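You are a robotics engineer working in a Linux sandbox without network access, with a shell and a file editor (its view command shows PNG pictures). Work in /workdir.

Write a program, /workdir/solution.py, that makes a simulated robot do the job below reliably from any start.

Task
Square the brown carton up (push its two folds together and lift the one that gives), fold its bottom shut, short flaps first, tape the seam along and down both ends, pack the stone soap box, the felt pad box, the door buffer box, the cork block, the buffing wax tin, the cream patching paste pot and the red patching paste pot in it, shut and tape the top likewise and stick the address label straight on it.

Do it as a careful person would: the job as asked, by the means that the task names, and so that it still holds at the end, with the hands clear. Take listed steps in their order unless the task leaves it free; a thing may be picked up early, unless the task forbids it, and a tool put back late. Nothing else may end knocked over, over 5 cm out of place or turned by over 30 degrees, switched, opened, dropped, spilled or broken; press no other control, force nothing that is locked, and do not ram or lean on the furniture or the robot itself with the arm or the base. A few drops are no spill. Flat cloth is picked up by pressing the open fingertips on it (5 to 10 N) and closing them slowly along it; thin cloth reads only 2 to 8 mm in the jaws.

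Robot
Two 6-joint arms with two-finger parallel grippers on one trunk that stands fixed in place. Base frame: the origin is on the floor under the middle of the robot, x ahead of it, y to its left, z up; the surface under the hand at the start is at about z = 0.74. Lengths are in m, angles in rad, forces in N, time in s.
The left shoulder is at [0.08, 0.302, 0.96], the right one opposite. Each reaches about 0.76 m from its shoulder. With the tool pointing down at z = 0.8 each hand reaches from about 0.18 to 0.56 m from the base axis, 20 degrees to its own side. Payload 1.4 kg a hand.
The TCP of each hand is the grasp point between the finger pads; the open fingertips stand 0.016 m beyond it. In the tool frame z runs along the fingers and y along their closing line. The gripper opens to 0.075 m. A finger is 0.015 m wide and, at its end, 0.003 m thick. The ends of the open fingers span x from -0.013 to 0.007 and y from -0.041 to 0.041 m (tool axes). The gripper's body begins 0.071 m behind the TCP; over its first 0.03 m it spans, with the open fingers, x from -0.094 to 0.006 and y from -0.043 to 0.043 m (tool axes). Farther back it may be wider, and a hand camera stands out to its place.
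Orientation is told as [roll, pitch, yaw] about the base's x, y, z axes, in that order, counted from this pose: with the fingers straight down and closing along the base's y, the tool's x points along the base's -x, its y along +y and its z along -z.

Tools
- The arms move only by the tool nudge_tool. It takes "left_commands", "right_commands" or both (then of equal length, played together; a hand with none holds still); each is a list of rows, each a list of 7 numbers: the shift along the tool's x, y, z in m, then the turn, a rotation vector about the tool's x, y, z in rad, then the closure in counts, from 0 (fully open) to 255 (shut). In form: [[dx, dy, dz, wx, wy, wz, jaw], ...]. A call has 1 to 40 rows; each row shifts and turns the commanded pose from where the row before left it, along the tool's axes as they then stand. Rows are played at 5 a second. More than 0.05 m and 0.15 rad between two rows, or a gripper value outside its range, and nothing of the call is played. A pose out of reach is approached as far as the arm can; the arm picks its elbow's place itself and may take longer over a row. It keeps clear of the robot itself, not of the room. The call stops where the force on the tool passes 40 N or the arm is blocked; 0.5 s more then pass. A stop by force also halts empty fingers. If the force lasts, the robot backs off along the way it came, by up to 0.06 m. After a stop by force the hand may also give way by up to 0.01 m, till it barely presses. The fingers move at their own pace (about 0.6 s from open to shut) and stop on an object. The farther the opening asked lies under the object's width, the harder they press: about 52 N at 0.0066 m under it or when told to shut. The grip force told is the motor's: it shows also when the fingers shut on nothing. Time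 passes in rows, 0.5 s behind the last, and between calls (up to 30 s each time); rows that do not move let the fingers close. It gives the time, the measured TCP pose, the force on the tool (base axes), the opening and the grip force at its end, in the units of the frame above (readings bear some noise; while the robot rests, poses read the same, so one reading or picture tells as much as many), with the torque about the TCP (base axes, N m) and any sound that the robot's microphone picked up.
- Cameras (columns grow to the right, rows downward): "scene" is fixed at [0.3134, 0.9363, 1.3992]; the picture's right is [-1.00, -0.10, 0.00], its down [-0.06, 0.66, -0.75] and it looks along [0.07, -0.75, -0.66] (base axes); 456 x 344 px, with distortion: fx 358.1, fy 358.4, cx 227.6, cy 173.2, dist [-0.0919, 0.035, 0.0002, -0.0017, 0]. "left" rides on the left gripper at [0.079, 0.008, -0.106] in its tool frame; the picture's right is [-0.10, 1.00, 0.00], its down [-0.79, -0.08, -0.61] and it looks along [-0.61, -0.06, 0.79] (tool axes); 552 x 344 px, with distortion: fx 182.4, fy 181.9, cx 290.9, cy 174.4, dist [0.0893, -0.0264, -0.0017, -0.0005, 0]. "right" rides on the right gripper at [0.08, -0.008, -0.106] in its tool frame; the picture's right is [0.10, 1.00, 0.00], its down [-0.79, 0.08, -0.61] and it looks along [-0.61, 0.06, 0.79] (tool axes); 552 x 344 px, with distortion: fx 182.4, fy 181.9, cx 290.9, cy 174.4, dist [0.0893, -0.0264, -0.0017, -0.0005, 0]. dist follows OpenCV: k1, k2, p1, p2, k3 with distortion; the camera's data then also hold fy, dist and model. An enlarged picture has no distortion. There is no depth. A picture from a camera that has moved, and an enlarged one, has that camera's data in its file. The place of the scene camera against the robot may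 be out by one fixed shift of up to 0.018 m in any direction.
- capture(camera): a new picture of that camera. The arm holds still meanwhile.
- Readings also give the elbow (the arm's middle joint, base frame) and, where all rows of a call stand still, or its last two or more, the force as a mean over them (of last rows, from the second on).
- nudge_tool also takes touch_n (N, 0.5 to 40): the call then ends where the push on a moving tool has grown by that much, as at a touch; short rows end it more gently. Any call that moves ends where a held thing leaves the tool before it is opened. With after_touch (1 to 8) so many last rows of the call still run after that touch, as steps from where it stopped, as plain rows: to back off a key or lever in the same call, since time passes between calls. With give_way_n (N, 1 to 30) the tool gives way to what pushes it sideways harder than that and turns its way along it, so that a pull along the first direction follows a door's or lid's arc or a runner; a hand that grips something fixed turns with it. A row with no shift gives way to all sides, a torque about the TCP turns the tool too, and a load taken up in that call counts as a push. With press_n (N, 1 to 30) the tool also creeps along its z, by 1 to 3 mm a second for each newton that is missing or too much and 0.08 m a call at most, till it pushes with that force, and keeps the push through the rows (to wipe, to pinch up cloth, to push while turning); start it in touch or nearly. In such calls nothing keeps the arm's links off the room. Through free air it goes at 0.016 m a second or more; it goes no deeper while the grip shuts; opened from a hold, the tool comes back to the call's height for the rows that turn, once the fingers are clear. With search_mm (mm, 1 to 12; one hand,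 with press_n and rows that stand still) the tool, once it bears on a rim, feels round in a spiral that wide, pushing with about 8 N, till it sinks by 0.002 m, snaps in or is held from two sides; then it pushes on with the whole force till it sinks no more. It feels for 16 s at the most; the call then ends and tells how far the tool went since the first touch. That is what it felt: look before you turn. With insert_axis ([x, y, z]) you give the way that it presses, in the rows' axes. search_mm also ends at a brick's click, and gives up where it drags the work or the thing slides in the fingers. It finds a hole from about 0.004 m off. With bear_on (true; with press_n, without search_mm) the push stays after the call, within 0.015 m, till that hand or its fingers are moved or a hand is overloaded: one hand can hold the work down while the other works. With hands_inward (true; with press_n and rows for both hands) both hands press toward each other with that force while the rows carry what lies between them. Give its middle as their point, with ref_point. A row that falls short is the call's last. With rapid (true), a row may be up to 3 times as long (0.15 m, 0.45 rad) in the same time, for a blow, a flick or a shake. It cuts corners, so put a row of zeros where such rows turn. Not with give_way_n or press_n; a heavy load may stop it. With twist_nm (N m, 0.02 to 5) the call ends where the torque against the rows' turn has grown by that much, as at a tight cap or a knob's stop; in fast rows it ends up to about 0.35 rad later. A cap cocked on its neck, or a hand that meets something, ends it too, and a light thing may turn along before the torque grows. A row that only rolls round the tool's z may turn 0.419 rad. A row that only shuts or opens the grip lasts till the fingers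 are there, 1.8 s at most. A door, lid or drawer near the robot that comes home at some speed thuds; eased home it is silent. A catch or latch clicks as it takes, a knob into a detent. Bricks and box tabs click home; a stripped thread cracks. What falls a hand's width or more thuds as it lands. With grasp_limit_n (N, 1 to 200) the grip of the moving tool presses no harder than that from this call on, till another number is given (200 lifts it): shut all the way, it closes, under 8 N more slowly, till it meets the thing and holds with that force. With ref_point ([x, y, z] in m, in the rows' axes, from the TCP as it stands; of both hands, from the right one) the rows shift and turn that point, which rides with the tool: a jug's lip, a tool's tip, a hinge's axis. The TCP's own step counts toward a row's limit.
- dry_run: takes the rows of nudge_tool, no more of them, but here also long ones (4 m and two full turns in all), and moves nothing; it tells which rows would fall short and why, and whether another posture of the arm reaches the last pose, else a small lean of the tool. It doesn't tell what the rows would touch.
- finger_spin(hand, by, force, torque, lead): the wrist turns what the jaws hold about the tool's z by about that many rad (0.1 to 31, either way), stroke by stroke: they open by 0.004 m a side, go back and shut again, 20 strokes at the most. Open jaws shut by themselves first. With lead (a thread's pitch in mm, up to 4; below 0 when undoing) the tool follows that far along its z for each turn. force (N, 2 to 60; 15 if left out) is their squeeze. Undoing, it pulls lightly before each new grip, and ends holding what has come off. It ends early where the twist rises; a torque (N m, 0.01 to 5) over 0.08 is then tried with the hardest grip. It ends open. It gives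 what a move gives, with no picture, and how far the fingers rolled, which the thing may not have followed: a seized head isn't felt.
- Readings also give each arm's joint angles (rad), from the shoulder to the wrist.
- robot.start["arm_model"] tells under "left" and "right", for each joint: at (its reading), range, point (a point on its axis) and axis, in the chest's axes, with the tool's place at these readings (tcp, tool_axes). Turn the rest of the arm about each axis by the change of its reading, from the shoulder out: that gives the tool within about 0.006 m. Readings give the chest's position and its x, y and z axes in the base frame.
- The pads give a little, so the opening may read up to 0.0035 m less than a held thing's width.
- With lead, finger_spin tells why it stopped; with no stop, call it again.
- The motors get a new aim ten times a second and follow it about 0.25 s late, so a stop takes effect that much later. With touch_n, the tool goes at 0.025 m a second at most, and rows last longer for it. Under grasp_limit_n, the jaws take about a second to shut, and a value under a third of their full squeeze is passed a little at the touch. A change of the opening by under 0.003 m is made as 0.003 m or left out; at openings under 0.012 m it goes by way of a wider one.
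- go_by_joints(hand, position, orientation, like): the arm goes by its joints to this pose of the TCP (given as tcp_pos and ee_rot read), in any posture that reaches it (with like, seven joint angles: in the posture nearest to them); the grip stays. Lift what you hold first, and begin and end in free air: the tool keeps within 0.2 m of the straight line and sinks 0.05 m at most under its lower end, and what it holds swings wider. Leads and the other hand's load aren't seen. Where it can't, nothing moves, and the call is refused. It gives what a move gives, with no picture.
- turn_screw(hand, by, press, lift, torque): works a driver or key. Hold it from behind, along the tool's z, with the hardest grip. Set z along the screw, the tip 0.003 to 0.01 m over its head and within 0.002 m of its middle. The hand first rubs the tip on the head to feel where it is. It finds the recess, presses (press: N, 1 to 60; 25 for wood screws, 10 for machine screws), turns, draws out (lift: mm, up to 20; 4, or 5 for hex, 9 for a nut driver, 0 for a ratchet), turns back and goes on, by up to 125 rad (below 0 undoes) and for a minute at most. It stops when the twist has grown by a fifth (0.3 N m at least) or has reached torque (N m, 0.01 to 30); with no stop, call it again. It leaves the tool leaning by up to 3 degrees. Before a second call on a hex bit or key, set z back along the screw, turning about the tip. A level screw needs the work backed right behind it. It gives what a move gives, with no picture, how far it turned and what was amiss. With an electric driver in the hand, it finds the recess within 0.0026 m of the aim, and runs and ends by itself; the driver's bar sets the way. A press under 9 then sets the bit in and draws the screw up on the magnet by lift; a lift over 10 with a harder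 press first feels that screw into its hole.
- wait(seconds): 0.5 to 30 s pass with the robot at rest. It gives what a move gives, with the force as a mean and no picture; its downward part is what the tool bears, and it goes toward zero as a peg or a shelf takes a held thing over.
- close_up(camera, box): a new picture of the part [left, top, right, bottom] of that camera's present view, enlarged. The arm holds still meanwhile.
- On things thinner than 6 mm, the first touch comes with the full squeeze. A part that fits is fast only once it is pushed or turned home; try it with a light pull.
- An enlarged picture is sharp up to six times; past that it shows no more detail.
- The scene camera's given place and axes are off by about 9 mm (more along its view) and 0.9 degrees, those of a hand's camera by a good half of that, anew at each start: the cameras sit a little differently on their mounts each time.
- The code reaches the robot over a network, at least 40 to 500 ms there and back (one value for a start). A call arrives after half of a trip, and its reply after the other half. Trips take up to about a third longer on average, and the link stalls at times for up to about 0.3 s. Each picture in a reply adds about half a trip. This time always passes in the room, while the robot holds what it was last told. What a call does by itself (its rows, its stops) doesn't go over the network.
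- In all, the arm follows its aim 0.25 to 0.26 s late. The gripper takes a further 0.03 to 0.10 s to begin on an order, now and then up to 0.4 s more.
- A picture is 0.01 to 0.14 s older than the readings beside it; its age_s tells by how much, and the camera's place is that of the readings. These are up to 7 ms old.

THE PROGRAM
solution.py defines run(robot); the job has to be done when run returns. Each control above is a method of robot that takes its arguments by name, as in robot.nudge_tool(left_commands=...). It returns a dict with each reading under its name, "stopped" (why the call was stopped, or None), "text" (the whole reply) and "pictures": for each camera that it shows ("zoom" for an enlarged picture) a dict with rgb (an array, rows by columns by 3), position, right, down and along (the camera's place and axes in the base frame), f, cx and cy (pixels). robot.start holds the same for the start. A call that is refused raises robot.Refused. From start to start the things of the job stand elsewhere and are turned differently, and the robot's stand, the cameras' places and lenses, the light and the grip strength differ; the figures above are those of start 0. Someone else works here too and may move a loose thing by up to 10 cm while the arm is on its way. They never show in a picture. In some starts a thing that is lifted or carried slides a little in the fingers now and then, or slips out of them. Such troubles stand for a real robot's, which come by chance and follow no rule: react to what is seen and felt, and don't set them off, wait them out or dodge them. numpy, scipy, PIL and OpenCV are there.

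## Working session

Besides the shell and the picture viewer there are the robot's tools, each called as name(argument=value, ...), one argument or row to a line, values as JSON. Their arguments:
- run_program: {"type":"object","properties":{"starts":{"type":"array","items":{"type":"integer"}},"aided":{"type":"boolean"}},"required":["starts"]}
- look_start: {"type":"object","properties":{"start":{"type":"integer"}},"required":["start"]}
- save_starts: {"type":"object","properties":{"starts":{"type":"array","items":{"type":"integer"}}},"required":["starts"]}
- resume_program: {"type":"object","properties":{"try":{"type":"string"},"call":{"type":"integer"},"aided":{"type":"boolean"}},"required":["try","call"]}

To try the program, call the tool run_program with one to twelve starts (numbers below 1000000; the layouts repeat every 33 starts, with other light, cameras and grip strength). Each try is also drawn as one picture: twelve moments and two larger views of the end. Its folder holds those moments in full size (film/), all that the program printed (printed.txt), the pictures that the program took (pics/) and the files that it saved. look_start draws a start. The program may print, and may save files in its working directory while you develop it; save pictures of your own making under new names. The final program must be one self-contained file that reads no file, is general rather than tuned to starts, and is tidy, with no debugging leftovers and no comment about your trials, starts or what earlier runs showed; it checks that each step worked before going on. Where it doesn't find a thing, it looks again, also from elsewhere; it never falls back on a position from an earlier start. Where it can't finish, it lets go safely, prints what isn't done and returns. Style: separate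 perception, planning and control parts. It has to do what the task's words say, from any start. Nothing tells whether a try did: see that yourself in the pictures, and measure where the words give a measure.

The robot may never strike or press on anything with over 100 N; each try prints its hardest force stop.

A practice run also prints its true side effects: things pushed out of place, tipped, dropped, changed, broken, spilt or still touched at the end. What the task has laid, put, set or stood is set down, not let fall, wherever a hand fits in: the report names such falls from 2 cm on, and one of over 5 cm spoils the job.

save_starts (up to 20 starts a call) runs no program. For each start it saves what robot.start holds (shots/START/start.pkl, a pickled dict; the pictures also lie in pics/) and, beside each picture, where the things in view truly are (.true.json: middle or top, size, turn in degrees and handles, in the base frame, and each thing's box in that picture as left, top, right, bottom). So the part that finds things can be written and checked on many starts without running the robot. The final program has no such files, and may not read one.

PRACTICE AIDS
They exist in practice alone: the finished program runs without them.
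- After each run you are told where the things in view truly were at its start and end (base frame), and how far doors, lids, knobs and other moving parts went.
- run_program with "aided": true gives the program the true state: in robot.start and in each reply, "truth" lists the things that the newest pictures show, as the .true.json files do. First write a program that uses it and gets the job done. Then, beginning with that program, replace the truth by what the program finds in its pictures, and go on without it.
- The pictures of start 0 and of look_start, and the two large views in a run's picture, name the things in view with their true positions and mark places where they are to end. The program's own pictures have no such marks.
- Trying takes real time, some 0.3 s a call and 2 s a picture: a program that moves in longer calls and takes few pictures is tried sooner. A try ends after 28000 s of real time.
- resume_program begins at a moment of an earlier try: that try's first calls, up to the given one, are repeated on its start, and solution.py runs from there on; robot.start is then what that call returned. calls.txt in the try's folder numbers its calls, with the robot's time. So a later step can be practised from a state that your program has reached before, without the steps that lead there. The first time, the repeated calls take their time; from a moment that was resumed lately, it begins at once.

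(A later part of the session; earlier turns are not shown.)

```bash
cd /workdir; ls; wc -l src/*; cat solution.py; cat dev/dryall.py; cat dev/dbg.py
```

```text
dev
pics
runs
shots
solution.py
src
start0
tmp
    18 src/00_head.py
   205 src/10_geometry.py
   171 src/15_things.py
   285 src/20_control.py
   198 src/30_calibration.py
   471 src/40_eyes.py
   497 src/50_planning.py
   364 src/60_job.py
   443 src/70_flow.py
  2652 total
import sys; sys.path.insert(0,'/workdir/dev')
from dbg import *
def held(s,tag):
    s.look('right')
    T={t['name']:t for t in D.all}
    if 'red tape gun' not in T:
        D.keep=False;s.look('scene');D.keep=True;T={t['name']:t for t in D.all}
    if 'red tape gun' in T:
        g=T['red tape gun'];p,R=s.pose('right');f=lambda v:(R.T@(about_z(rad(D.fix[2]))@np.array(v)+[D.fix[0],D.fix[1],0]-p)*1e3).round().astype(int)
        log(f'#{D.n}',tag,f(g['centre']),f(g['handles'][0]),'w%.1f'%(s.width('right')*1e3),s.reply['right_grasp_force'],s.reply.get('heard'))
    else: log(f'#{D.n}',tag,'?')
def run(robot):
    p=Rig.play
    def each(s,*paths,**k):
        fr=sys._getframe(1);r=p(s,*paths,**k)
        if s.arms['right'].carried and fr.f_code.co_name!='settle': held(s,f'{fr.f_code.co_name}:{fr.f_lineno}')
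        return r
    Rig.play=each
    j=restore(robot,'115_start85/ck_04.pkl');h=j.hands;c=j.carton
    h.go(left=ASIDE['left'])
    for k in range(3):
        try:
            j.take_gun(True)
            if k==0: h.run_tape(c.place,RIM[c.end]+CARD/2)
            else:
                h.go(right=roller_pose(c.place,-0.2,RIM[c.end]+.035,5));j.rig.wait(10);held(j.rig,'wait')
            j.put_back()
        except Stopped as e: log('stopped',e);break
    j.rig.look('scene')
from dbg_old import *
from s_tape import full,body
from s_gun import world
from s_d2 import goods
from lay import layout
import copy,collections
BOARD={0:(.677,.025,-5),1:(.729,.078,0),2:(.735,.099,-1.3),3:(.728,-.159,.3),4:(.709,.064,1.6),5:(.719,.075,-2.8),6:(.626,-.13,11.2),7:(.769,.103,2.7),8:(.746,-.039,5.1),9:(.73,-.088,.9),10:(.82,.085,2)}
RIG=pickle.load(open('/workdir/runs/083_start33/ck_survey.pkl','rb'))[0].rig
class W: rows=0;bad=None;job=None;width=0
def dplay(s,*paths,**k):
    fr=sys._getframe(1)
    while fr.f_code.co_name in('go','attempt','<listcomp>','<lambda>'): free=True;fr=fr.f_back
    free=sys._getframe(1).f_code.co_name=='go' and fr.f_code.co_name!='see_carton'
    n=max(len(p.rows) for p in paths);hh=bd=cl=9;W.rows+=n+4;H=W.job.hands;who=''
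    for i in range(n):
        for p in paths:
            a=s.arms[p.hand];a.goal,a.opening,a.push=p.rows[min(i,len(p.rows)-1)]
        if i%2 and i<n-1: continue
        hull={h:np.vstack([hand_hull(s.arms[h].opening),H.held[h].hull if h in H.held else np.zeros((0,4))]) for h in HANDS}
        b=[full(h,s.arms[h].goal,hull[h]) for h in HANDS]
        hh=min(hh,(cdist(b[0][0],b[1][0])-b[0][1][:,None]-b[1][1]).min());bd=min(bd,*[body(m[:-2],r[:-2]) for m,r in b])
        for h,(m,r) in zip(HANDS,b):
            if h in [p.hand for p in paths]:
                for nm,B in H.blocks.items():
                    if free and 0<i<n-1 or nm=='board' or (nm in GOODS and fr.f_code.co_name not in('lift_good','set_down','put_in','carry_good')) or (nm in('gun','label') and fr.f_code.co_name not in('lift_gun','take','peel_label','set_down')):
                        d=(B.distances(m)-r).min()
                        if d<cl: cl,who=d,str(nm)[:8]
    m=min(reach_margin(p.hand,r[0]) for p in paths for r in p.rows);key=f'{fr.f_code.co_name}:{fr.f_lineno}'
    q3=min(np.degrees(solve_arm(p.hand,r[0])[0][2]) for p in paths for r in p.rows)/1000
    for nm,v,lim in(('q3',q3,.033),('reach',m,.03),('hands',hh,.012),('body',bd,.005),('hit '+who,cl,-.002)):
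        if v<lim: W.bad[key+' '+nm]=min(W.bad.get(key+' '+nm,9),round(float(v),3))
Rig.play=dplay;Rig.pose=lambda s,h:s.arms[h].goal;Rig.wait=lambda s,t:setattr(W,'rows',W.rows+5*t)
def width(s,h):
    L=sys._getframe(1).f_locals;n=sys._getframe(1).f_code.co_name
    return L['grasp'].span if n=='lift_good' else .022 if n=='grip_gun' else s.arms[h].opening
Rig.width=width
def st(s,t,*a,**k):
    f=F();f.place=s.places[t];return f
Job.still_there=st
Job.search=lambda s,t:print('  search',t) or True
job.in_slot=lambda *a:True
Job.label_lies=lambda s,a,d,g:d<.04
job.fit=lambda *a:F()
class E:
    look=lambda *a:None
job.tape_cover=lambda *a:1
class F: score=edges=1;rise=0;beats=lambda *a:False
job.fit_carton=lambda c,*a:(c,F)
def dry(s,stop=None):
    L,gun,bench=world(s);_,c,a=layout(s)
    if not c[:2].any(): c,a=np.array([.5,.09,.74]),-28
    j=Job.__new__(Job);j.rig=copy.deepcopy(RIG);j.hands=Hands(j.rig);j.places={};j.carton=j.gun_spot=j.gun_home=None;j.rig.robot=None;bench=Bench(bench.centre,bench.yaw);j.eyes=E();j.bench=bench;W.job=j;W.bad={};W.rows=0
    for h in HANDS: j.rig.arms[h].goal=REST[h];j.rig.arms[h].push=ZERO
    b=BOARD.get(s)
    if b: j.hands.blocks['board']=Board(Place(b[:2],b[2]))
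    j.stations=Stations(bench,j.hands.blocks['board'].front if b else 9)
    for t,p in {**goods(s),'gun':gun,'label':L,'flat':Place(c,a).moved(-FLAT_WALL)}.items(): j.note(t,p)
    t=time.time();o=''
    for g in GOODS:
        if g not in j.places: j.note(g,Place([.5,.6-.07*len(o)],0));o+='?'
    try:
        for f in(j.make_room,j.square_up,j.stand_up,j.fold_shut,j.tape,j.turn_over,j.pack,j.fold_shut,j.tape,j.put_gun_back,j.stick_label,lambda:j.hands.go(**ASIDE)):
            f()
            if f.__name__==stop: break
    except Trouble as e: o+=' TROUBLE '+str(e)
    return j,o+' %ds cpu%.0f'%(W.rows/5,time.time()-t)
if __name__=='__main__':
    seen={}
    for s in map(int,sys.argv[1:]):
        j,o=dry(s);new={k:v for k,v in W.bad.items() if k not in seen or v<seen[k]-.004};seen.update(new)
        print(s,o,fmt(j.gun_spot) if getattr(j,'gun_spot',0) else '',new,flush=True)
import time,pickle,os,sys,json,traceback
import job
from job import *
np.set_printoptions(precision=4,suppress=True,linewidth=200)
_log=[None]
def log(*a):
    if _log[0] is None: _log[0]=open('log.txt','a')
    print(*a,file=_log[0],flush=True)
class D: cv=[];sounds=True;n=0;T={};all=[];tag='';keep=True;verbose=False;split=0;strict=True;when=lambda fr:True;fix=(.009,.001,1.2)
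_call=Rig.call;_look=Rig.look;_play=Rig.play
def note(r):
    for t in r.get('truth',[]):
        t=dict(t)
        for k in ('centre','top'):
            if k in t: t[k]=(about_z(rad(D.fix[2]))@t[k]+[D.fix[0],D.fix[1],0]).round(4).tolist()
        if 'yaw' in t: t['yaw']+=D.fix[2]
        D.T[t['name'].replace('brown carton ','')]=dict(t,n=D.n)
    if 'truth' in r: D.all=r['truth']
def call(s,tool,**k):
    r=_call(s,tool,**k);D.n+=1;note(r)
    for l in r.get('text','').split('\n'):
        if l and ':' not in l[:45] and 'joints allow' not in l and tool not in('capture','close_up'): log(f'    #{D.n} NOTE',l)
    if r.get('heard') and D.sounds and set(str(r['heard']).replace(',','').split())-{'rip'}: log(f'    #{D.n} heard',r['heard'])
    return r
def look(s,camera,box=None):
    v=_look(s,camera,box)
    if D.keep:
        os.makedirs('v',exist_ok=True);nm=f"v/{D.n:03d}_{camera[0]}{'z' if box is not None else ''}_{sys._getframe(2).f_code.co_name[:8]}"
        cv2.imwrite(nm+'.png',v.rgb[...,::-1]);pickle.dump((v,D.all),open(nm+'.pkl','wb'));v.name=nm
    return v
def caller():
    fr=sys._getframe(2)
    while fr.f_code.co_name in('each','go','attempt','<listcomp>','settle','<lambda>'): fr=fr.f_back
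    return fr
def play(s,*paths,**k):
    fr=caller();tag=fr.f_code.co_name
    for p in paths:
        m=min(reach_margin(p.hand,r[0]) for r in p.rows)
        if m<0: log('  !! margin',tag,fr.f_lineno,p.hand,round(m,2),[np.degrees(solve_arm(p.hand,r[0])[0]).round() for r in p.rows if reach_margin(p.hand,r[0])==m][0])
    n=max(len(p.rows) for p in paths)
    if D.split and n>2*D.split and D.verbose and tag in D.verbose and D.when(fr) and sys._getframe(1).f_code.co_name!='go':
        import copy
        for i in range(0,n,D.split):
            qs=[copy.copy(p) for p in paths]
            for q in qs: q.rows=q.rows[i:i+D.split] or q.rows[-1:]
            _play(s,*qs,**k)
            if tag=='roll':
                L=fr.f_locals;p,R=s.pose('right');q=p+R@L['seam'].roller-L['carton'].centre;L['top']=L['seam'].top
                log('   roller %.0f %.0f %.0f'%(q@L['carton'].left*1e3,q@L['carton'].far*1e3,(q[2]+BENCH-L['top'])*1e3),s.reply.get('heard'),np.round(s.reply['right_wrist_force']))
            else: D.each(s,f' .{i+D.split}',[p.hand for p in paths])
        return
    try: _play(s,*paths,**k)
    except Stopped as e:
        log(f'  STOP #{D.n} {tag}:{fr.f_lineno}',str(e)[:150]);show(s,'   ',[p.hand for p in paths]);raise
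    if tag=='push_folds':
        L=fr.f_locals
        if 'at_fold' not in L: D.pf=['z%.1f'%(s.miss('right')[2]*1e3)]
        elif s.arms['right'].push.any(): D.pf.append('%s s%.0f'%((s.miss('right')*1e3).round().astype(int),L['span']()*1e3))
    if tag=='clamp' and 'first' in fr.f_locals and s.arms['left'].push.any() and fr.f_locals['carton'].is_tube():
        L=fr.f_locals;log(f'#{D.n} squeeze %.1f'%(((s.miss('right')-s.miss('left'))@L['across']-2*L['allowance'])*1e3),state().split('|')[0])
    if tag=='roll' and 'seam' in fr.f_locals:
        L=fr.f_locals;p,R=s.pose('right');q=p+R@L['seam'].roller-L['carton'].centre;L['top']=L['seam'].top
        tag='roll %.0f %.0f %.0f'%(q@L['carton'].left*1e3,q@L['carton'].far*1e3,(q[2]+BENCH-L['top'])*1e3)
    if D.verbose is True or D.verbose and tag.split()[0] in D.verbose and D.when(fr): show(s,tag,[p.hand for p in paths],True)
D.each=lambda *a:show(*a)
Rig.call=call;Rig.look=look;Rig.play=play
def state():
    o=[]
    for k,t in D.T.items():
        if t['n']>=D.n and 'now' in t and abs(t['now'])>2.5 and 'wall' not in k and not('bottom' in k and abs(t['now']-90)<1): o.append(f"{''.join(w[0] for w in k.split())}={t['now']:.0f}")
    if any(k.endswith('wall') and t['n']>=D.n for k,t in D.T.items()) and abs(shear())>3: o.append(f'W={90-shear():.1f}')
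    t=D.T.get('brown carton')
    if t and t['n']>=D.n: o.append(f"|{[round(x*1000) for x in t['centre']]} y{t['yaw']:.0f} t{t['tilt']}")
    return ' '.join(sorted(o))
def show(g,tag='',hands=HANDS,st=True):
    o=f"#{D.n} t={g.reply['clock']:.0f} {tag}"
    for h in hands:
        p,R=g.pose(h)
        o+=f" {h[0].upper()}{(p*1000).round().astype(int).tolist()} e{(g.miss(h)*1000).round().astype(int).tolist()} F{np.round(g.reply[h+'_wrist_force']).astype(int).tolist()} w{g.width(h)*1000:.0f}"
    log((o+(' '+state() if st else '')).replace(', ',','))
def ckpt(obj,name):
    g=obj if isinstance(obj,Rig) else obj.rig
    rb,rp=g.robot,g.reply;g.robot=None;g.reply={k:v for k,v in rp.items() if k!='pictures'}
    pickle.dump((obj,D.n,D.T,D.all,D.fix),open(f'ck_{name}.pkl','wb'));g.robot,g.reply=rb,rp
    log('CKPT',name,'call',D.n,'t',rp['clock'])
def restore(robot,path):
    obj,D.n,D.T,D.all,D.fix=pickle.load(open('/workdir/runs/'+path,'rb'))
    (obj if isinstance(obj,Rig) else obj.rig).robot=robot
    return remap(obj)
def shear():
    ws=[(v['n'],v['now'] if 'back' not in k else 180-v['now']) for k,v in D.T.items() if k.endswith('wall')]
    return 90-max(ws)[1]
def t_flat():
    t=D.T['brown carton'];return Place(t['centre'],t['yaw']+90)
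def t_lying():
    t=D.T['brown carton'];p=Place(t['centre'],wrap(t['yaw']+90,180));return Place(p.at(-0.0765*sind(shear())),p.yaw)
def t_stand():
    t=D.T['brown carton'];sh=shear();a=wrap(t['yaw']+90,180);fr=np.array(t['centre']);i=np.array(D.T['inside']['top'])
    s=np.sign((i-fr)@heading(a));return Place(fr+s*0.0765*heading(a-sh),a-sh/2)
def t_gun():
    t=D.T['red tape gun'];p=Place(t['centre'],t['yaw']);return Place(p.at(0.008,0.033),p.yaw)
def zoom(g,point,half,cam='scene'):
    v=g.lenses[cam] if cam=='scene' else g.look(cam)
    u=v.project(np.array(point,float));r=half*v.lens[0,0]/norm(point-v.position);H,W=v.rgb.shape[:2]
    return g.look(cam,[max(0,u[0]-r*1.3),max(0,u[1]-r),min(W,u[0]+r*1.3),min(H,u[1]+r)])
def edge(c,d): return Place(c.at(0,d),c.yaw)
def t_up():
    t=D.T['brown carton'];a=t['yaw']+90
    return Place(np.array(t['centre'])-.0765*heading(a-shear()*0),a)
def fmt(p): return '(%.0f,%.0f,%.1f)'%(p.centre[0]*1e3,p.centre[1]*1e3,p.yaw)
def tplace(t): return Place(about_z(rad(D.fix[2]))@t['centre']+[D.fix[0],D.fix[1],0],t['yaw']+D.fix[2]+90*(t['size'][0]<t['size'][1]))
def t_inside(c):
    o=[]
    for t in D.all:
        if any(w in t['name'] for w in('box','pot','tin','cork')):
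            p=about_z(rad(D.fix[2]))@t['centre']+[D.fix[0],D.fix[1],0]-c.centre
            if norm(p[:2])<.13: o.append('%s(%.0f,%.0f,%.0f y%.0f t%d)'%(t['name'][:4],p@c.left*1e3,p@c.far*1e3,(p[2]-t['size'][2]/2)*1e3,wrap(t['yaw']+D.fix[2]-c.yaw-90*(t['size'][0]>=t['size'][1]),180),t['tilt']))
    return ' '.join(o)
def align(j):
    "rigid shift from truth to the robot's frame, from the goods as found"
    a,b=[],[]
    for g in GOODS[:5]:
        if g.name in D.T: a.append(D.T[g.name]['centre']);b.append(j.places[g].centre)
    if 'red tape gun' in D.T: a.append(t_gun().centre);b.append(j.places['gun'].centre)
    if len(a)<3: return
    a,b=np.array(a)[:,:2],np.array(b)[:,:2];ca,cb=a.mean(0),b.mean(0);H=(a-ca).T@(b-cb);th=np.arctan2(H[0,1]-H[1,0],H[0,0]+H[1,1])
    R=about_z(th)[:2,:2];sh=cb-R@ca;D.fix=(*sh,np.degrees(th));D.T={}
    log('fix',np.round(D.fix,4),'res',(np.linalg.norm(a@R.T+sh-b,axis=1)*1e3).round())
def wrapm(cls,name,before=None,after=None):
    f=getattr(cls,name)
    def w(s,*a,**k):
        if before: before(s,*a,**k)
        r=f(s,*a,**k)
        if after: after(s,r,*a,**k)
        return r
    w.__name__=name;setattr(cls,name,w)
def t_carton(c):
    try:
        t=D.T['brown carton']
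        if t['n']<D.n-1: return '?'
        if c.lying: p=Place(t['centre'],c.place.yaw+wrap(t['yaw']+90-c.place.yaw,180));q=p.centre-c.place.centre
        else:
            a=c.place.yaw+wrap(t['yaw']+90-c.place.yaw,180);q=np.array(t['centre'])-c.place.centre;s=np.sign(q@c.place.far);p=Place(t['centre'],a);q=q-s*.0765*p.far
        return 'err(%.0f,%.0f,%.1f)'%(q@c.place.left*1e3,q@c.place.far*1e3,p.yaw-c.place.yaw)
    except Exception as e: return repr(e)
_fc=job.fit_carton
def fc(carton,sights,*a):
    c,f=_fc(carton,sights,*a);D.fits.append(f'{f.score:.2f}/e{f.edges:.2f}/v{f.in_view:.2f}')
    if D.keep and hasattr(sights[0].view,'name'): pickle.dump((carton,a,c,[x.view.name for x in sights],[x.bench_tone for x in sights],D.T,D.fix),open(f'v/fit_{D.n:03d}_{len(D.fits)}.pk','wb'))
    return c,f
D.fits=[];job.fit_carton=fc
def after_see(j,r,*a,**k):
    c=j.carton
    log(f"#{D.n} t={j.rig.reply['clock']:.0f} see<{sys._getframe(2).f_code.co_name}",c.end,'lying'*c.lying,fmt(c.place),' '.join(f'{k[0]}{v:.0f}' for k,v in c.angles.items() if v),*D.fits,t_carton(c),state());D.fits=[]
wrapm(Job,'see_carton',None,after_see)
_fit=job.fit;_fn=job.fit_near
def report(f):
    fr=sys._getframe(2);n=fr.f_code.co_name;L=fr.f_locals
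    if n=='still_there': log(f"#{D.n} still {str(L['thing'])[:9]} {f.score:.2f}/v{f.in_view:.2f}",fmt(f.place),'d%.0f,%.0f z%.0f'%(norm(f.place.centre-L['old'].centre)*1e3,f.place.yaw-L['old'].yaw,f.rise*1e3))
    if n in('in_slot','label_lies'): log(f"#{D.n} {n} {f.score:.2f}/v{f.in_view:.2f}",'d%.0f,%.0f'%(norm(f.place.centre-L['place'].centre)*1e3,f.place.yaw-L['place'].yaw))
    if n=='take_label': log(f"#{D.n} feeder {f.score:.2f} tilt",L['tilt'],'skew',L['skew'])
    return f
job.fit=lambda *a:report(_fit(*a));job.fit_near=lambda *a:report(_fn(*a))
_tc=job.tape_cover
def tc(c,s,side):
    r=_tc(c,s,side);D.cv.append(round(r,2))
    if side==-1: log(f'#{D.n} cover',D.cv);D.cv=[]
    if D.keep: pickle.dump((c,[s.view.name],[s.bench_tone]),open(f'v/cover_{D.n:03d}_{s.view.camera[0]}.pk','wb'))
    return r
job.tape_cover=tc
wrapm(Job,'search',lambda j,t:log(f'#{D.n} SEARCH',t),lambda j,r,t:log(f'#{D.n}  found',r,fmt(j.places[t]) if t in j.places else 'gone'))
wrapm(Hands,'back_off',lambda h:log(f'#{D.n} back_off'))
wrapm(Hands,'push_folds',None,lambda h,r,f:log(f'#{D.n} push_folds',round(h.fold_rise,4),bool(r),*D.pf,state()))
wrapm(Hands,'lift_good',None,lambda h,r,g,*p:log(f'#{D.n} lift',g.good.name[:9],r,'w%.0f'%(h.rig.width('left')*1e3),'turn%d p%d r%d a%d s%d'%(g.turn,g.pitch,g.roll,g.askew,g.shift*1e3)))
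wrapm(Hands,'grip_gun',None,lambda h,r,*a:log(f'#{D.n} lift gun',r,'w%.0f'%(h.rig.width('right')*1e3)))
STEPS='survey make_room square_up stand_up fold_shut tape turn_over pack fold_shut tape put_gun_back stick_label'.split()
def steps(robot,first=0,last=99,ck=None):
    "run steps first..last of the job with a checkpoint after each"
    if ck: j=restore(robot,ck)
    else: D.fix=(0,0,0);note(robot.start);j=Job(robot)
    for i,nm in list(enumerate(STEPS))[first:last+1]:
        keep=D.keep;D.keep=keep and i>0
        try: j.carry_out(getattr(j,nm))
        except Exception as e:
            log('FAILED',i,nm,repr(e),''.join(traceback.format_tb(e.__traceback__)[-3:])[-500:] if not isinstance(e,Trouble) else '',*D.fits);D.fits=[];j.rig.look('scene');j.let_go();return j
        D.keep=keep
        if i==0: align(j);log(*[str(t)[:5]+fmt(p) for t,p in j.places.items()],'bench',fmt(j.bench))
        if nm=='pack': log(t_inside(j.carton.place))
        ckpt(j,f'{i:02d}')
    if last>=11: j.let_go()
    return j
def clamp_each(s,tag,hs):
    t=D.T['brown carton'];yaw=t['yaw']+90;tl=t['tilt'];c=np.array(t['centre'])
    ax=-heading(yaw)*cosd(tl)+Z*sind(tl);up=heading(yaw)*sind(tl)+Z*cosd(tl);lf=heading(yaw+90)
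    log(tag,*[(np.array([ax,up,lf])@(s.tip(h)-c)*1e3).round().astype(int) for h in HANDS],*[(s.miss(h)*1e3).round().astype(int) for h in HANDS],*[np.round(s.reply[h+'_wrist_force']).astype(int) for h in HANDS],state())
def remap(j):
    by={g.name:g for g in GOODS}
    for d in(j.places,j.hands.blocks):
        for k in list(d):
            if isinstance(k,Good): d[by[k.name]]=d.pop(k)
    return j
def flap_trace():
    "log each increment of a long flap fold against the true carton"
    def each(s,*paths,**k):
        fr=sys._getframe(1);r=play(s,*paths,**k);M=fr.f_locals;L=fr.f_back.f_locals
        if fr.f_code.co_name=='bend' and 'short' in L and not L['short']:
            keep=D.keep;D.keep=False;s.look('scene');D.keep=keep
            t=D.T['brown carton'];c=L['carton'].place;a=c.yaw+wrap(t['yaw']+90-c.yaw,180);q=np.array(t['centre'])-c.centre
            p=Place(np.array(t['centre'])-np.sign(q@c.far)*.0765*heading(a),a);rim=RIM[L['carton'].end]
            def rel(h):
                v=s.tip(h)-p.centre;x=.0765-v@p.far*SIDE[h];z=v[2]+BENCH-rim
                return 'r%.0f a%.0f'%(np.hypot(x,z)*1e3,np.degrees(np.arctan2(x,z)))
            log(f'#{D.n}','aim',round(M['target']),'slid %.0f %.0f %.0f'%((p.centre-c.centre)@c.left*1e3,(p.centre-c.centre)@c.far*1e3,p.yaw-c.yaw),
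                *[f"{h[0].upper()} {rel(h)} e{L['flaps'][h].effort:.2f}" for h in HANDS],*[x for x in state().split('|')[0].split() if x[0] in 'bf'])
        return r
    Rig.play=each
wrapm(Hands,'tug',None,lambda h,r,w:log(f'#{D.n} tug'))
_em=Hands.emptied
def em(h,hand):
    if sys._getframe(1).f_code.co_name=='put_in': log(f'#{D.n} put',(h.rig.miss(hand)*1e3).round().astype(int))
    return _em(h,hand)
Hands.emptied=em
def spoil(end,lag):
    "make the first long flap fold of this end leave one flap behind"
    b=Hands.bend
    def once(h,flaps,lead,slack):
        L=sys._getframe(1).f_locals
        if L['short'] or L['carton'].end!=end: return b(h,flaps,lead,slack)
        Hands.bend=b;log('SPOIL',end,lag);o=HANDS[lag=='left']
        for f in flaps.values(): f.full_turn=58
        b(h,flaps,lead,slack)
        h.rig.play(h.along(lag,flaps[lag],[50,40,30,20],[.7,.4,.1,0]),h.along(o,flaps[o],[55,55,60,65],[.7,.5,.4,.4]))
        h.rig.play(h.rig.path(o).line(flaps[o].touch(92)[0],rows=8,push=-Z*9));flaps[lag].aimed=20;flaps[o].aimed=92
    Hands.bend=once
def start_no(): return int(re.search(r'start(\d+)',os.getcwd())[1]) if 'start' in os.getcwd() else None
def spoil_raise(at):
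    "let go of the walls once at this angle"
    r=Hands.raise_walls
    def once(h,flat,at_fold,first,rest=0):
        Hands.raise_walls=r;rig=h.rig;log('SPOIL raise',at)
        left,right=rig.path('left'),rig.path('right')
        for angle in range(50,at+1,5):
            squeeze=np.interp(angle,[45,60,90],[6,4,2.5]);left.hold(push=-Z*2-flat.left*squeeze);right.through([at_fold(angle)],push=flat.left*squeeze-Z*2)
        rig.play(left.hold(3,push=ZERO).hold(3).by(flat.left*.05+Z*.1),right.hold(1,push=ZERO).by(Z*.04,rows=3))
    Hands.raise_walls=once
def gun_truth(c):
    T={t['name']:t for t in D.all}
    if 'red tape gun' not in T or 'brown carton' not in T: return '?'
    g,t=T['red tape gun'],T['brown carton'];a=c.yaw+wrap(t['yaw']+90-c.yaw,180);far=heading(a);left=heading(a+90)
    mid=np.array(t['centre']);sg=np.sign((about_z(rad(D.fix[2]))@mid+[D.fix[0],D.fix[1],0]-c.centre)@far);mid=mid-sg*.0765*far
    top=t['centre'][2]+.0505+.0035
    f=lambda p:np.array([(p-mid)@left,p[2]-top]);C,H=f(np.array(g['centre'])),f(np.array(g['handles'][0]))
    d=C-H;tilt=np.degrees(np.arctan2(d[0],-d[1]));o=[]
    for s in (1,):
        tl=tilt+s*10.7;ah=np.array([sind(tl),-cosd(tl)]);lf=np.array([cosd(tl),sind(tl)])*-s
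        o.append((tl,(C+.140*ah-.052*lf)*1e3))
    return ' | '.join('tilt %.1f roller %.0f %.0f'%(tl,*r) for tl,r in o)+' across %.0f'%((np.array(g['centre'])-mid)@far*1e3)
def tape_trace():
    p=Rig.play
    def each(s,*paths,**k):
        fr=sys._getframe(1);r=p(s,*paths,**k)
        if fr.f_code.co_name=='roll':
            L=fr.f_locals;pos,R=s.pose('right');q=pos+R@L['seam'].roller-L['carton'].centre;L['top']=L['seam'].top
            if D.tape_look and gun_truth(L['carton'])=='?': kp=D.keep;D.keep=False;s.look('scene');D.keep=kp
            log(f'#{D.n} aim %.0f %.0f p%.0f d%.0f'%(L['stations'][-1][0]*1e3,L['stations'][-1][1]*1e3,*L['stations'][-1][3:]),'read %.0f %.0f %.0f'%(q@L['carton'].left*1e3,(q[2]+BENCH-L['top'])*1e3,q@L['carton'].far*1e3),gun_truth(L['carton']))
        return r
    Rig.play=each
D.tape_look=True
def fold_each(s,tag,hs):
    kp=D.keep;D.keep=False;s.look('scene');D.keep=kp
    t=D.T['brown carton'];p=Place(t['centre'],wrap(t['yaw']+90,180));W=90-shear()
    fold=p.at(-.112-.15*cosd(W),0,BENCH+CARD/2+.15*sind(W));pos,R=s.pose('right');low=pos+R@(TIP-Y*s.width('right')/2)
    f=lambda v:[round(float(x)*1e3) for x in(v@p.left,v@p.far,v[2])]
    log(f'#{D.n}',tag,'W%.1f'%W,'y%.0f'%(p.centre[1]*1e3),'R',f(low-fold),'L',f(s.tip('left')-p.at(.112)),'pushR',s.arms['right'].push.round(0),'eR',f(s.miss('right')),'eL',f(s.miss('left')))

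_gs=job.gun_seat
def gs(a,b):
    r=_gs(a,b);log(f'#{D.n} seat %.1f %d'%(r[0]*1e3,r[1]));return r
job.gun_seat=gs
```

```bash
cd /workdir; cat src/70_flow.py
```

```text
def until(done, move, tries, complaint):
    """Repeat a move, which looks at what it has done, until that is as it should be."""
    for _ in range(tries):
        if done():
            return
        move()
    if not done():
        raise Trouble(complaint)


class Job:
    """The steps of the job. Each does what is left of it, looks at the result, and tries again where that falls short."""

    def __init__(self, robot):
        self.rig = Rig(robot)
        self.hands = Hands(self.rig)
        self.places = {}                                  # of the goods on the bench, the flat carton, the gun and the label
        self.eyes = self.bench = self.board = self.stations = self.carton = self.gun_home = self.gun_spot = None

    def note(self, thing, place):
        """Remember where a thing is; with None, that it isn't on the bench."""
        self.places.pop(thing, None)
        self.hands.blocks.pop(thing, None)
        if place:
            self.places[thing], self.hands.blocks[thing] = place, block_of(thing, place)

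    def blocks_but(self, *things):
        return [block for thing, block in self.hands.blocks.items() if thing not in things]

    def loose_goods(self):
        return [good for good in GOODS if good in self.places]

    # Mishaps ----------------------------------------------------------------------------------------------------------

    def carry_out(self, step):
        """Do a step, and go on with it after a halt."""
        stop = None
        for _ in range(5):
            try:
                if stop:
                    self.recover(stop)
                return step()
            except Stopped as halt:
                stop = halt
        raise stop

    def attempt(self, move, *arguments):
        """Make a move whose result is looked at anyway, recovering if it is halted."""
        try:
            return move(*arguments)
        except Stopped as stop:
            return self.recover(stop)

    def recover(self, stop):
        """Back off, put what the hands hold back where it came from, and find what they have dropped."""
        lost = isinstance(stop, Dropped) and self.hands.emptied(stop.hand)
        if lost:
            self.note(lost.thing, Place(self.rig.tip(stop.hand), 0))
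        self.hands.back_off()
        self.put_back()
        if lost:
            self.find(lost.thing)

    def put_back(self):
        for hand, hold in list(self.hands.held.items()):
            self.set_down(hand, hold.place, hold.pose)

    def set_down(self, hand, place, pose):
        thing = self.hands.held[hand].thing
        try:
            self.hands.set_down(hand, pose)
        finally:
            if hand not in self.hands.held:
                self.note(thing, place)

    def let_go(self):
        """Put down what a hand still holds, and take both hands clear."""
        for move in (self.hands.back_off, self.put_back, lambda: self.hands.go(**ASIDE)):
            try:
                move()
            except (Trouble, self.rig.robot.Refused) as trouble:
                print(f'While letting go: {trouble}.')

    # Looking ----------------------------------------------------------------------------------------------------------

    def survey(self):
        """Calibrate the arms on a look round, and find the things in its pictures."""
        rig = self.rig
        calibration = Calibration(rig.arms)
        for poses in [[(pose[:3], facing(0, *pose[3:])) for pose in pair] for pair in SURVEY] + [REST.values()]:
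            self.hands.go(OPEN, **dict(zip(HANDS, poses)))
            for hand in HANDS:
                calibration.add(rig.look(hand))
                if sum(mark[0] == hand for mark in calibration.marks) < 4:
                    calibration.add_fingers(rig.look(hand, FINGER_BOX))
        if calibration.solve() > 0.0015:
            raise Trouble("the hand cameras' pictures of the bench don't agree")
        for hand in HANDS:
            rig.arms[hand].goal = rig.pose(hand)
        self.eyes = Eyes(rig, calibration.views)
        self.take_stock([self.eyes.sight_of(view) for view in calibration.views])

    def take_stock(self, sights):
        self.bench, self.board = find_bench(sights), find_board(sights)
        if self.board:
            self.hands.blocks['board'] = self.board
        self.stations = Stations(self.bench, self.board.front if self.board else np.inf)
        for thing, place in find_things(FIGURES, sights, self.room_for(*FIGURES), 0.72).items():
            self.note(thing, place)
        for thing in FIGURES:
            if thing not in self.places:
                self.find(thing)

    def room_for(self, *things):
        """A test of points: on the bench, not behind the leaflet, and not where another thing is."""
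        others = [place.centre for thing, place in self.places.items() if thing not in things]

        def allowed(points):
            tests = [self.bench.inside(points) > -0.005, *(np.linalg.norm(points - other, axis=-1) > 0.03 for other in others)]
            return np.all(tests + ([self.board.behind.level_distances(points) > 0] if self.board else []), 0)

        return allowed

    def search(self, thing):
        """Look for a thing where it last was, from several sides, and then all over the bench. Returns whether it is found."""
        hand, other = HANDS[::-1] if thing in ('gun', 'label') else HANDS
        poses = view_poses(hand, self.places[thing].centre, 0.38, 25) if thing in self.places else []
        poses += [view_poses(hand, np.array([x, y * SIDE[hand], BENCH]), 0.38, 25)[0] for x, y in SEARCH_POINTS]
        self.hands.go(**{other: ASIDE[other]})
        sights = []
        for pose, enough in zip(poses, [0.85] * 2 + [0.72] * (len(poses) - 3) + [0.6]):
            self.attempt(lambda: self.hands.go(0, **{hand: pose}))
            sights.append(self.eyes.look(hand))
            place = find_things([thing], sights, self.room_for(thing), enough).get(thing)
            if place:
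                self.note(thing, None if thing in GOODS and self.carton and self.carton.encloses(place) else place)
                return True
        return False

    def find(self, thing):
        if not self.search(thing):
            raise Trouble(f"the {thing} can't be found")

    def still_there(self, thing, *hands, reach=0.02):
        """Look at a thing from where these hands are. Returns how it fits if it is as it was, and else finds it anew."""
        figure, old = FIGURES[thing], self.places[thing]
        found = (fit_near if thing in GOODS else fit)(figure.shape, [self.eyes.look(hand) for hand in hands], old, reach,
                                                      min(figure.swing, 15))
        if not found.beats(0.87 if thing == 'gun' else 0.66):
            return self.find(thing)
        self.note(thing, found.place)
        return found if found.place.near(old, 0.02, 10) else None

    def see_carton(self, *expected, **flaps):
        """Find the carton in the best fitting of the expected states; flaps gives ranges for angles that aren't known."""
        self.note('flat', None)
        blocks = {('carton', i): carton.block() for i, carton in enumerate(expected)}
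        self.hands.blocks.pop('carton', None)
        self.hands.blocks.update(blocks)
        middle = expected[0].place.at(z=(BENCH + expected[0].block().top) / 2)
        for poses, radius in zip(LOOKOUTS, (0.22, 0.33, 0.33)):
            self.attempt(lambda: self.hands.go(0, **poses))
            sights = [self.eyes.look(hand, middle, radius) for hand in HANDS]
            for reach, swing in ((0.035, 14), (0.13, 45)):
                carton, found = max((fit_carton(carton, sights, reach, swing, flaps) for carton in expected),
                                    key=lambda pair: pair[1].score)
                if found.edges > 0.45:
                    for name in blocks:
                        del self.hands.blocks[name]
                    self.carton, self.hands.blocks['carton'] = carton, carton.block()
                    return sights
        raise Trouble("the carton can't be made out")

    # The goods and the gun --------------------------------------------------------------------------------------------

    def move_good(self, good, to_pack, keep_clear=()):
        """Pack a good, or set it down where it is handier and off these blocks.

        Returns False if there is no way to do that now; else the good's place, or its being gone, tells how it went."""
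        blocks, spot = self.blocks_but(good), None
        grasp = find_grasp(good, self.places[good], blocks, to_pack)
        if not grasp and not to_pack:
            return self.pull_nearer(good)
        if not to_pack:
            spot = find_spot(grasp, self.stations.spots, blocks, list(keep_clear), True)
            spot = spot or keep_clear and find_spot(grasp, self.stations.spots, blocks, list(keep_clear), False)
        if not grasp or not (to_pack or spot):
            return False
        self.attempt(self.carry_good, grasp, spot)
        if to_pack:
            self.see_carton(self.carton)
        return True

    def pull_nearer(self, good):
        """Slide a good that lies far off toward the robot. Returns whether that was tried."""
        place = self.places[good]
        way = norm(at_height(place.centre - shoulder_of('left'), 0)) > 0.6 and tug_way(good, place, self.blocks_but(good))
        if way:
            self.attempt(self.hands.tug, way)
            self.note(good, Place(place.centre + way[2][0] - way[1][0], place.yaw))
            self.find(good)
        return bool(way)

    def carry_good(self, grasp, spot):
        good, hands = grasp.good, self.hands
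        place, rise, low = self.places[good], 0.0, grasp.pitch > 42
        if low:                              # there the camera will be too low to make the good out, so it looks beforehand
            self.find(good)
            if not self.places[good].near(place, 0.015, 15):
                return
            self.note(good, place)
        hands.go(grasp.opening, left=hover('left', grasp.taking(place)))
        self.rig.settle('left')
        if not low:
            found = self.still_there(good, 'left')
            if not (found and fits(grasp.taking(found.place), grasp.opening, self.blocks_but(good), 0.003)):
                return
            place, rise = found.place, found.rise
        if not hands.lift_good(grasp, place, rise):
            return self.find(good)
        self.note(good, None)
        if spot:
            self.set_down('left', *spot)
            return
        hands.put_in(grasp, self.carton.place)
        if not in_slot(good, SLOTS[good].place(self.carton.place), SLOTS[good].floor, self.eyes.look('left')):
            self.search(good)

    def take_gun(self, to_work):
        """Returns a picture of it in the hand, from before it was lifted."""
        for _ in range(5):
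            self.hands.go(GUN_OPENING, right=shifted(handle_pose(self.places['gun'], to_work), Z * 0.09))
            if self.still_there('gun', 'right') and self.hands.grip_gun(self.places['gun'], to_work):
                self.gun_home = self.gun_home or self.places['gun']
                self.note('gun', None)
                sight = self.eyes.look('right')
                self.hands.lift_gun(to_work)
                return sight
        raise Trouble("the tape gun can't be taken up")

    def move_gun(self, place):
        def move():
            self.take_gun(False)
            self.set_down('right', place, handle_pose(place, False))
            self.still_there('gun', 'right')

        until(lambda: self.places['gun'].near(place, 0.018, 10), move, 3, "the tape gun can't be laid in its place")

    def make_room(self):
        """Lay the gun aside so that it can be taken up for work, and clear the middle of the bench of goods."""
        self.gun_spot = self.gun_spot or find_gun_spot(self.bench, self.blocks_but('gun'))
        if self.gun_spot is None:
            raise Trouble('there is no room to turn the tape gun')
        self.move_gun(self.gun_spot)
        self.hands.go(right=ASIDE['right'])
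        zones = [self.stations.room] + [block_of('flat', self.places['flat'].toward(self.stations.flat, part)) for part in (0.3, 0.65)]

        def in_the_way():
            return [good for good in GOODS
                    if min(zone.level_distances(good.outline(self.places[good], BENCH)).min() for zone in zones) < 0.003]

        until(lambda: not in_the_way(), lambda: any(self.move_good(good, False, zones) for good in in_the_way()), 14,
              "the goods can't be cleared out of the carton's way")

    # The carton -------------------------------------------------------------------------------------------------------

    def bring_flat(self):
        """Slide the flat carton to where both hands reach its folds."""
        end = self.stations.flat

        def see():
            self.hands.go(0, **REST)
            self.still_there('flat', *HANDS, reach=0.05)

        def drag():
            start = self.places['flat']
            self.hands.go(0, **{hand: within_reach(hand, shifted(drag_way(hand, start, end)[0], Z * 0.1)) for hand in HANDS})
            self.attempt(self.hands.drag_flat, start, end)
            self.note('flat', end)
            see()

        see()
        until(lambda: self.places['flat'].near(end, 0.022, 6), drag, 6, "the flat carton can't be brought within reach")
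        return self.places['flat']

    def square_up(self):
        def raise_walls():
            flat = self.bring_flat()
            at_fold = self.attempt(self.hands.push_folds, flat)
            if at_fold:
                self.attempt(self.hands.raise_walls, flat, at_fold, 45)
                self.see_carton(Carton(flat.moved(FLAT_WALL + 0.012), 'bottom', True))

        until(lambda: self.carton, raise_walls, 9, 'neither fold gives')
        self.keep_square()

    def keep_square(self):
        """Bend the lying tube's walls past square again for as long as they lean."""
        def bend():
            shear = self.carton.angles['shear']
            start = self.carton.place.moved(-FLAT_WALL - HALF_WIDTH * sind(shear))
            flat = start.moved(min(0, (self.stations.flat.centre - start.centre) @ start.left) - 0.008)
            self.attempt(self.hands.take_folds, start, flat, 90 + shear)
            self.see_carton(self.carton.changed(flat.moved(FLAT_WALL + 0.012), shear=0))

        until(lambda: self.carton.angles['shear'] > -7, bend, 4, "the carton doesn't stay square")

    def roll(self, after):
        """A quarter turn away from the robot."""
        def turn():
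            if self.carton.lying:
                self.keep_square()
            self.attempt(self.hands.clamp, self.carton, roll_steps(self.carton, after.place))
            self.see_carton(after, self.carton)

        until(lambda: self.carton.lying == after.lying, turn, 4, "the carton can't be turned over")

    def stand_up(self):
        self.roll(Carton(self.stations.fold, 'bottom', False))

    def turn_over(self):
        if self.carton.end == 'bottom':
            self.roll(Carton(self.stations.lying, 'top', True))
        self.roll(Carton(self.stations.pack, 'top', False))

    def slide_to(self, place, distance=0.015, degrees=6):
        def slide():
            self.attempt(self.hands.clamp, self.carton, slide_steps(self.carton, place))
            self.see_carton(self.carton.changed(place), self.carton)

        until(lambda: self.carton.place.near(place, distance, degrees), slide, 5, "the carton can't be slid into place")

    def fold(self, flaps, station, peak, seconds, rest, enough):
        """At a station, bend two flaps to a peak, from which they spring back to about rest, until both stay past enough."""
        def bend():
            self.slide_to(*station)
            self.attempt(self.hands.fold_pair, self.carton, flaps == SHORT_FLAPS, peak, seconds)
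            self.see_carton(self.carton.changed(**dict.fromkeys(flaps, rest)),
                            **dict.fromkeys(flaps, (min(rest - 25, 0), max(rest + 25, 0))))

        until(lambda: all(self.carton.angles[name] / enough > 1 for name in flaps), bend, 4, "the flaps don't stay where they are bent")

    def fold_shut(self):
        self.fold(SHORT_FLAPS, (self.stations.fold if self.carton.end == 'bottom' else self.stations.pack, 0.03, 9), 151, 20, 90, 78)
        self.fold(LONG_FLAPS, (self.stations.tape[self.carton.end],), 92, 4, 52, 35)

    def tape(self):
        def lay_tape():
            self.slide_to(self.stations.tape[self.carton.end], 0.025, 9)
            carton = self.carton
            self.hands.go(left=ASIDE['left'])
            if not self.places['gun'].near(self.gun_spot, 0.03, 15):
                self.move_gun(self.gun_spot)
            self.attempt(self.work_gun)
            self.attempt(self.put_back)
            self.see_carton(carton.changed(far=90, near=90), carton.changed(far=55, near=55))

        until(lambda: self.carton.is_shut() and self.taped(), lay_tape, 7, "the tape doesn't lie along the seam and down both ends")

    def work_gun(self):
        """Run the gun over the carton, allowing for how it shifts in the fingers on the way there, unless that is too much."""
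        first, seat = self.take_gun(True), np.zeros(2)
        self.hands.go(right=Seam(self.carton, seat).pose(-0.2, 0.035, 5))
        for _ in range(4):
            self.hands.ready_gun(Seam(self.carton, seat))
            aimed, seat = seat, gun_seat(first, self.eyes.look('right'))
            if all(abs(seat - aimed) < (0.004, 1.5)):
                return self.hands.run_tape(Seam(self.carton, aimed))
            if any(abs(seat) > (0.022, 9)):
                break

    def taped(self):
        carton = self.carton
        self.hands.go(left=REST['left'], right=end_view(carton.place))
        left, right = [self.eyes.look(hand, carton.place.at(0.05 * SIDE[hand], 0, RIM[carton.end] - 0.02), 0.16) for hand in HANDS]
        return min(max(tape_cover(carton, sight, 0) for sight in (left, right)),
                   tape_cover(carton, left, 1), tape_cover(carton, right, -1)) > 0.7

    def pack(self):
        def pack_one():
            self.slide_to(self.stations.pack, 0.03, 9)
            loose = self.loose_goods()
            ready = [good for good in loose if SLOTS[good].on not in loose]
            if any(self.move_good(good, True) or self.move_good(good, False) for good in ready):
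                return
            waiting = [good for good in loose if good not in ready + shifted_aside]
            if not waiting:
                raise Trouble('some goods are out of reach: ' + ', '.join(map(str, loose)))
            shifted_aside.append(waiting[0])
            self.move_good(waiting[0], False)

        shifted_aside = []
        self.fold(SHORT_FLAPS, (self.stations.pack,), -90, 6, -50, -30)
        until(lambda: not self.loose_goods(), pack_one, 24, "the goods can't all be packed")

    def put_gun_back(self):
        self.slide_to(label_plan(self.places['label'], self.stations.labels)[0])
        self.move_gun(self.gun_home)

    def take_label(self):
        """Peel the label off its feeder. Returns how far the fingers are skewed on it."""
        for _ in range(4):
            self.slide_to(label_plan(self.places['label'], self.stations.labels)[0])
            self.hands.go(LABEL_OPENING, right=view_poses('right', self.places['label'].at(z=FEEDER_TOP), 0.2, 30)[0])
            if not self.still_there('label', 'right'):
                continue
            label = self.places['label']
            _, tilt, skew = label_plan(label, [self.carton.place])
            self.hands.peel_label(label, peel_way(label, tilt, skew))
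            if not fit(FIGURES['label'].shape, [self.eyes.look('right')], label, 0.012, 5).beats(0.8):
                return skew
            self.hands.emptied('right')
        raise Trouble("the label can't be taken")

    def stick_label(self):
        if not self.label_lies(self.see_carton(self.carton), 0.05, 40):
            skew = self.take_label()
            self.attempt(self.hands.lay_label, self.carton.place, lay_way(self.carton.place, skew))
        self.attempt(self.hands.rub_label, self.carton.place)
        if not self.label_lies(self.see_carton(self.carton), 0.03, 8):
            raise Trouble("the label doesn't lie straight on the carton")

    def label_lies(self, sights, distance, degrees):
        place = Place(self.carton.place.at(0, LABEL_ACROSS), self.carton.place.yaw + 90)
        found = fit(label_figure(RIM['top'] + CARD).shape, sights, place, 0.05, 40)
        return found.beats(0.66) and found.place.near(place, distance, degrees)


def run(robot):
    job = Job(robot)
    steps = [('find the things', job.survey), ('make room', job.make_room), ('square the carton up', job.square_up),
             ('stand it up', job.stand_up), ('fold its bottom shut', job.fold_shut), ('tape the bottom', job.tape),
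             ('turn it over', job.turn_over), ('pack it', job.pack), ('fold its top shut', job.fold_shut),
             ('tape the top', job.tape), ('put the tape gun back', job.put_gun_back), ('stick the label on', job.stick_label)]
    for i, (_, step) in enumerate(steps):
        try:
            job.carry_out(step)
        except (Trouble, robot.Refused) as trouble:
            print(f'Stopped: {trouble}. Not done: ' + ', '.join(what for what, _ in steps[i:]) + '.')
            break
    job.let_go()
```

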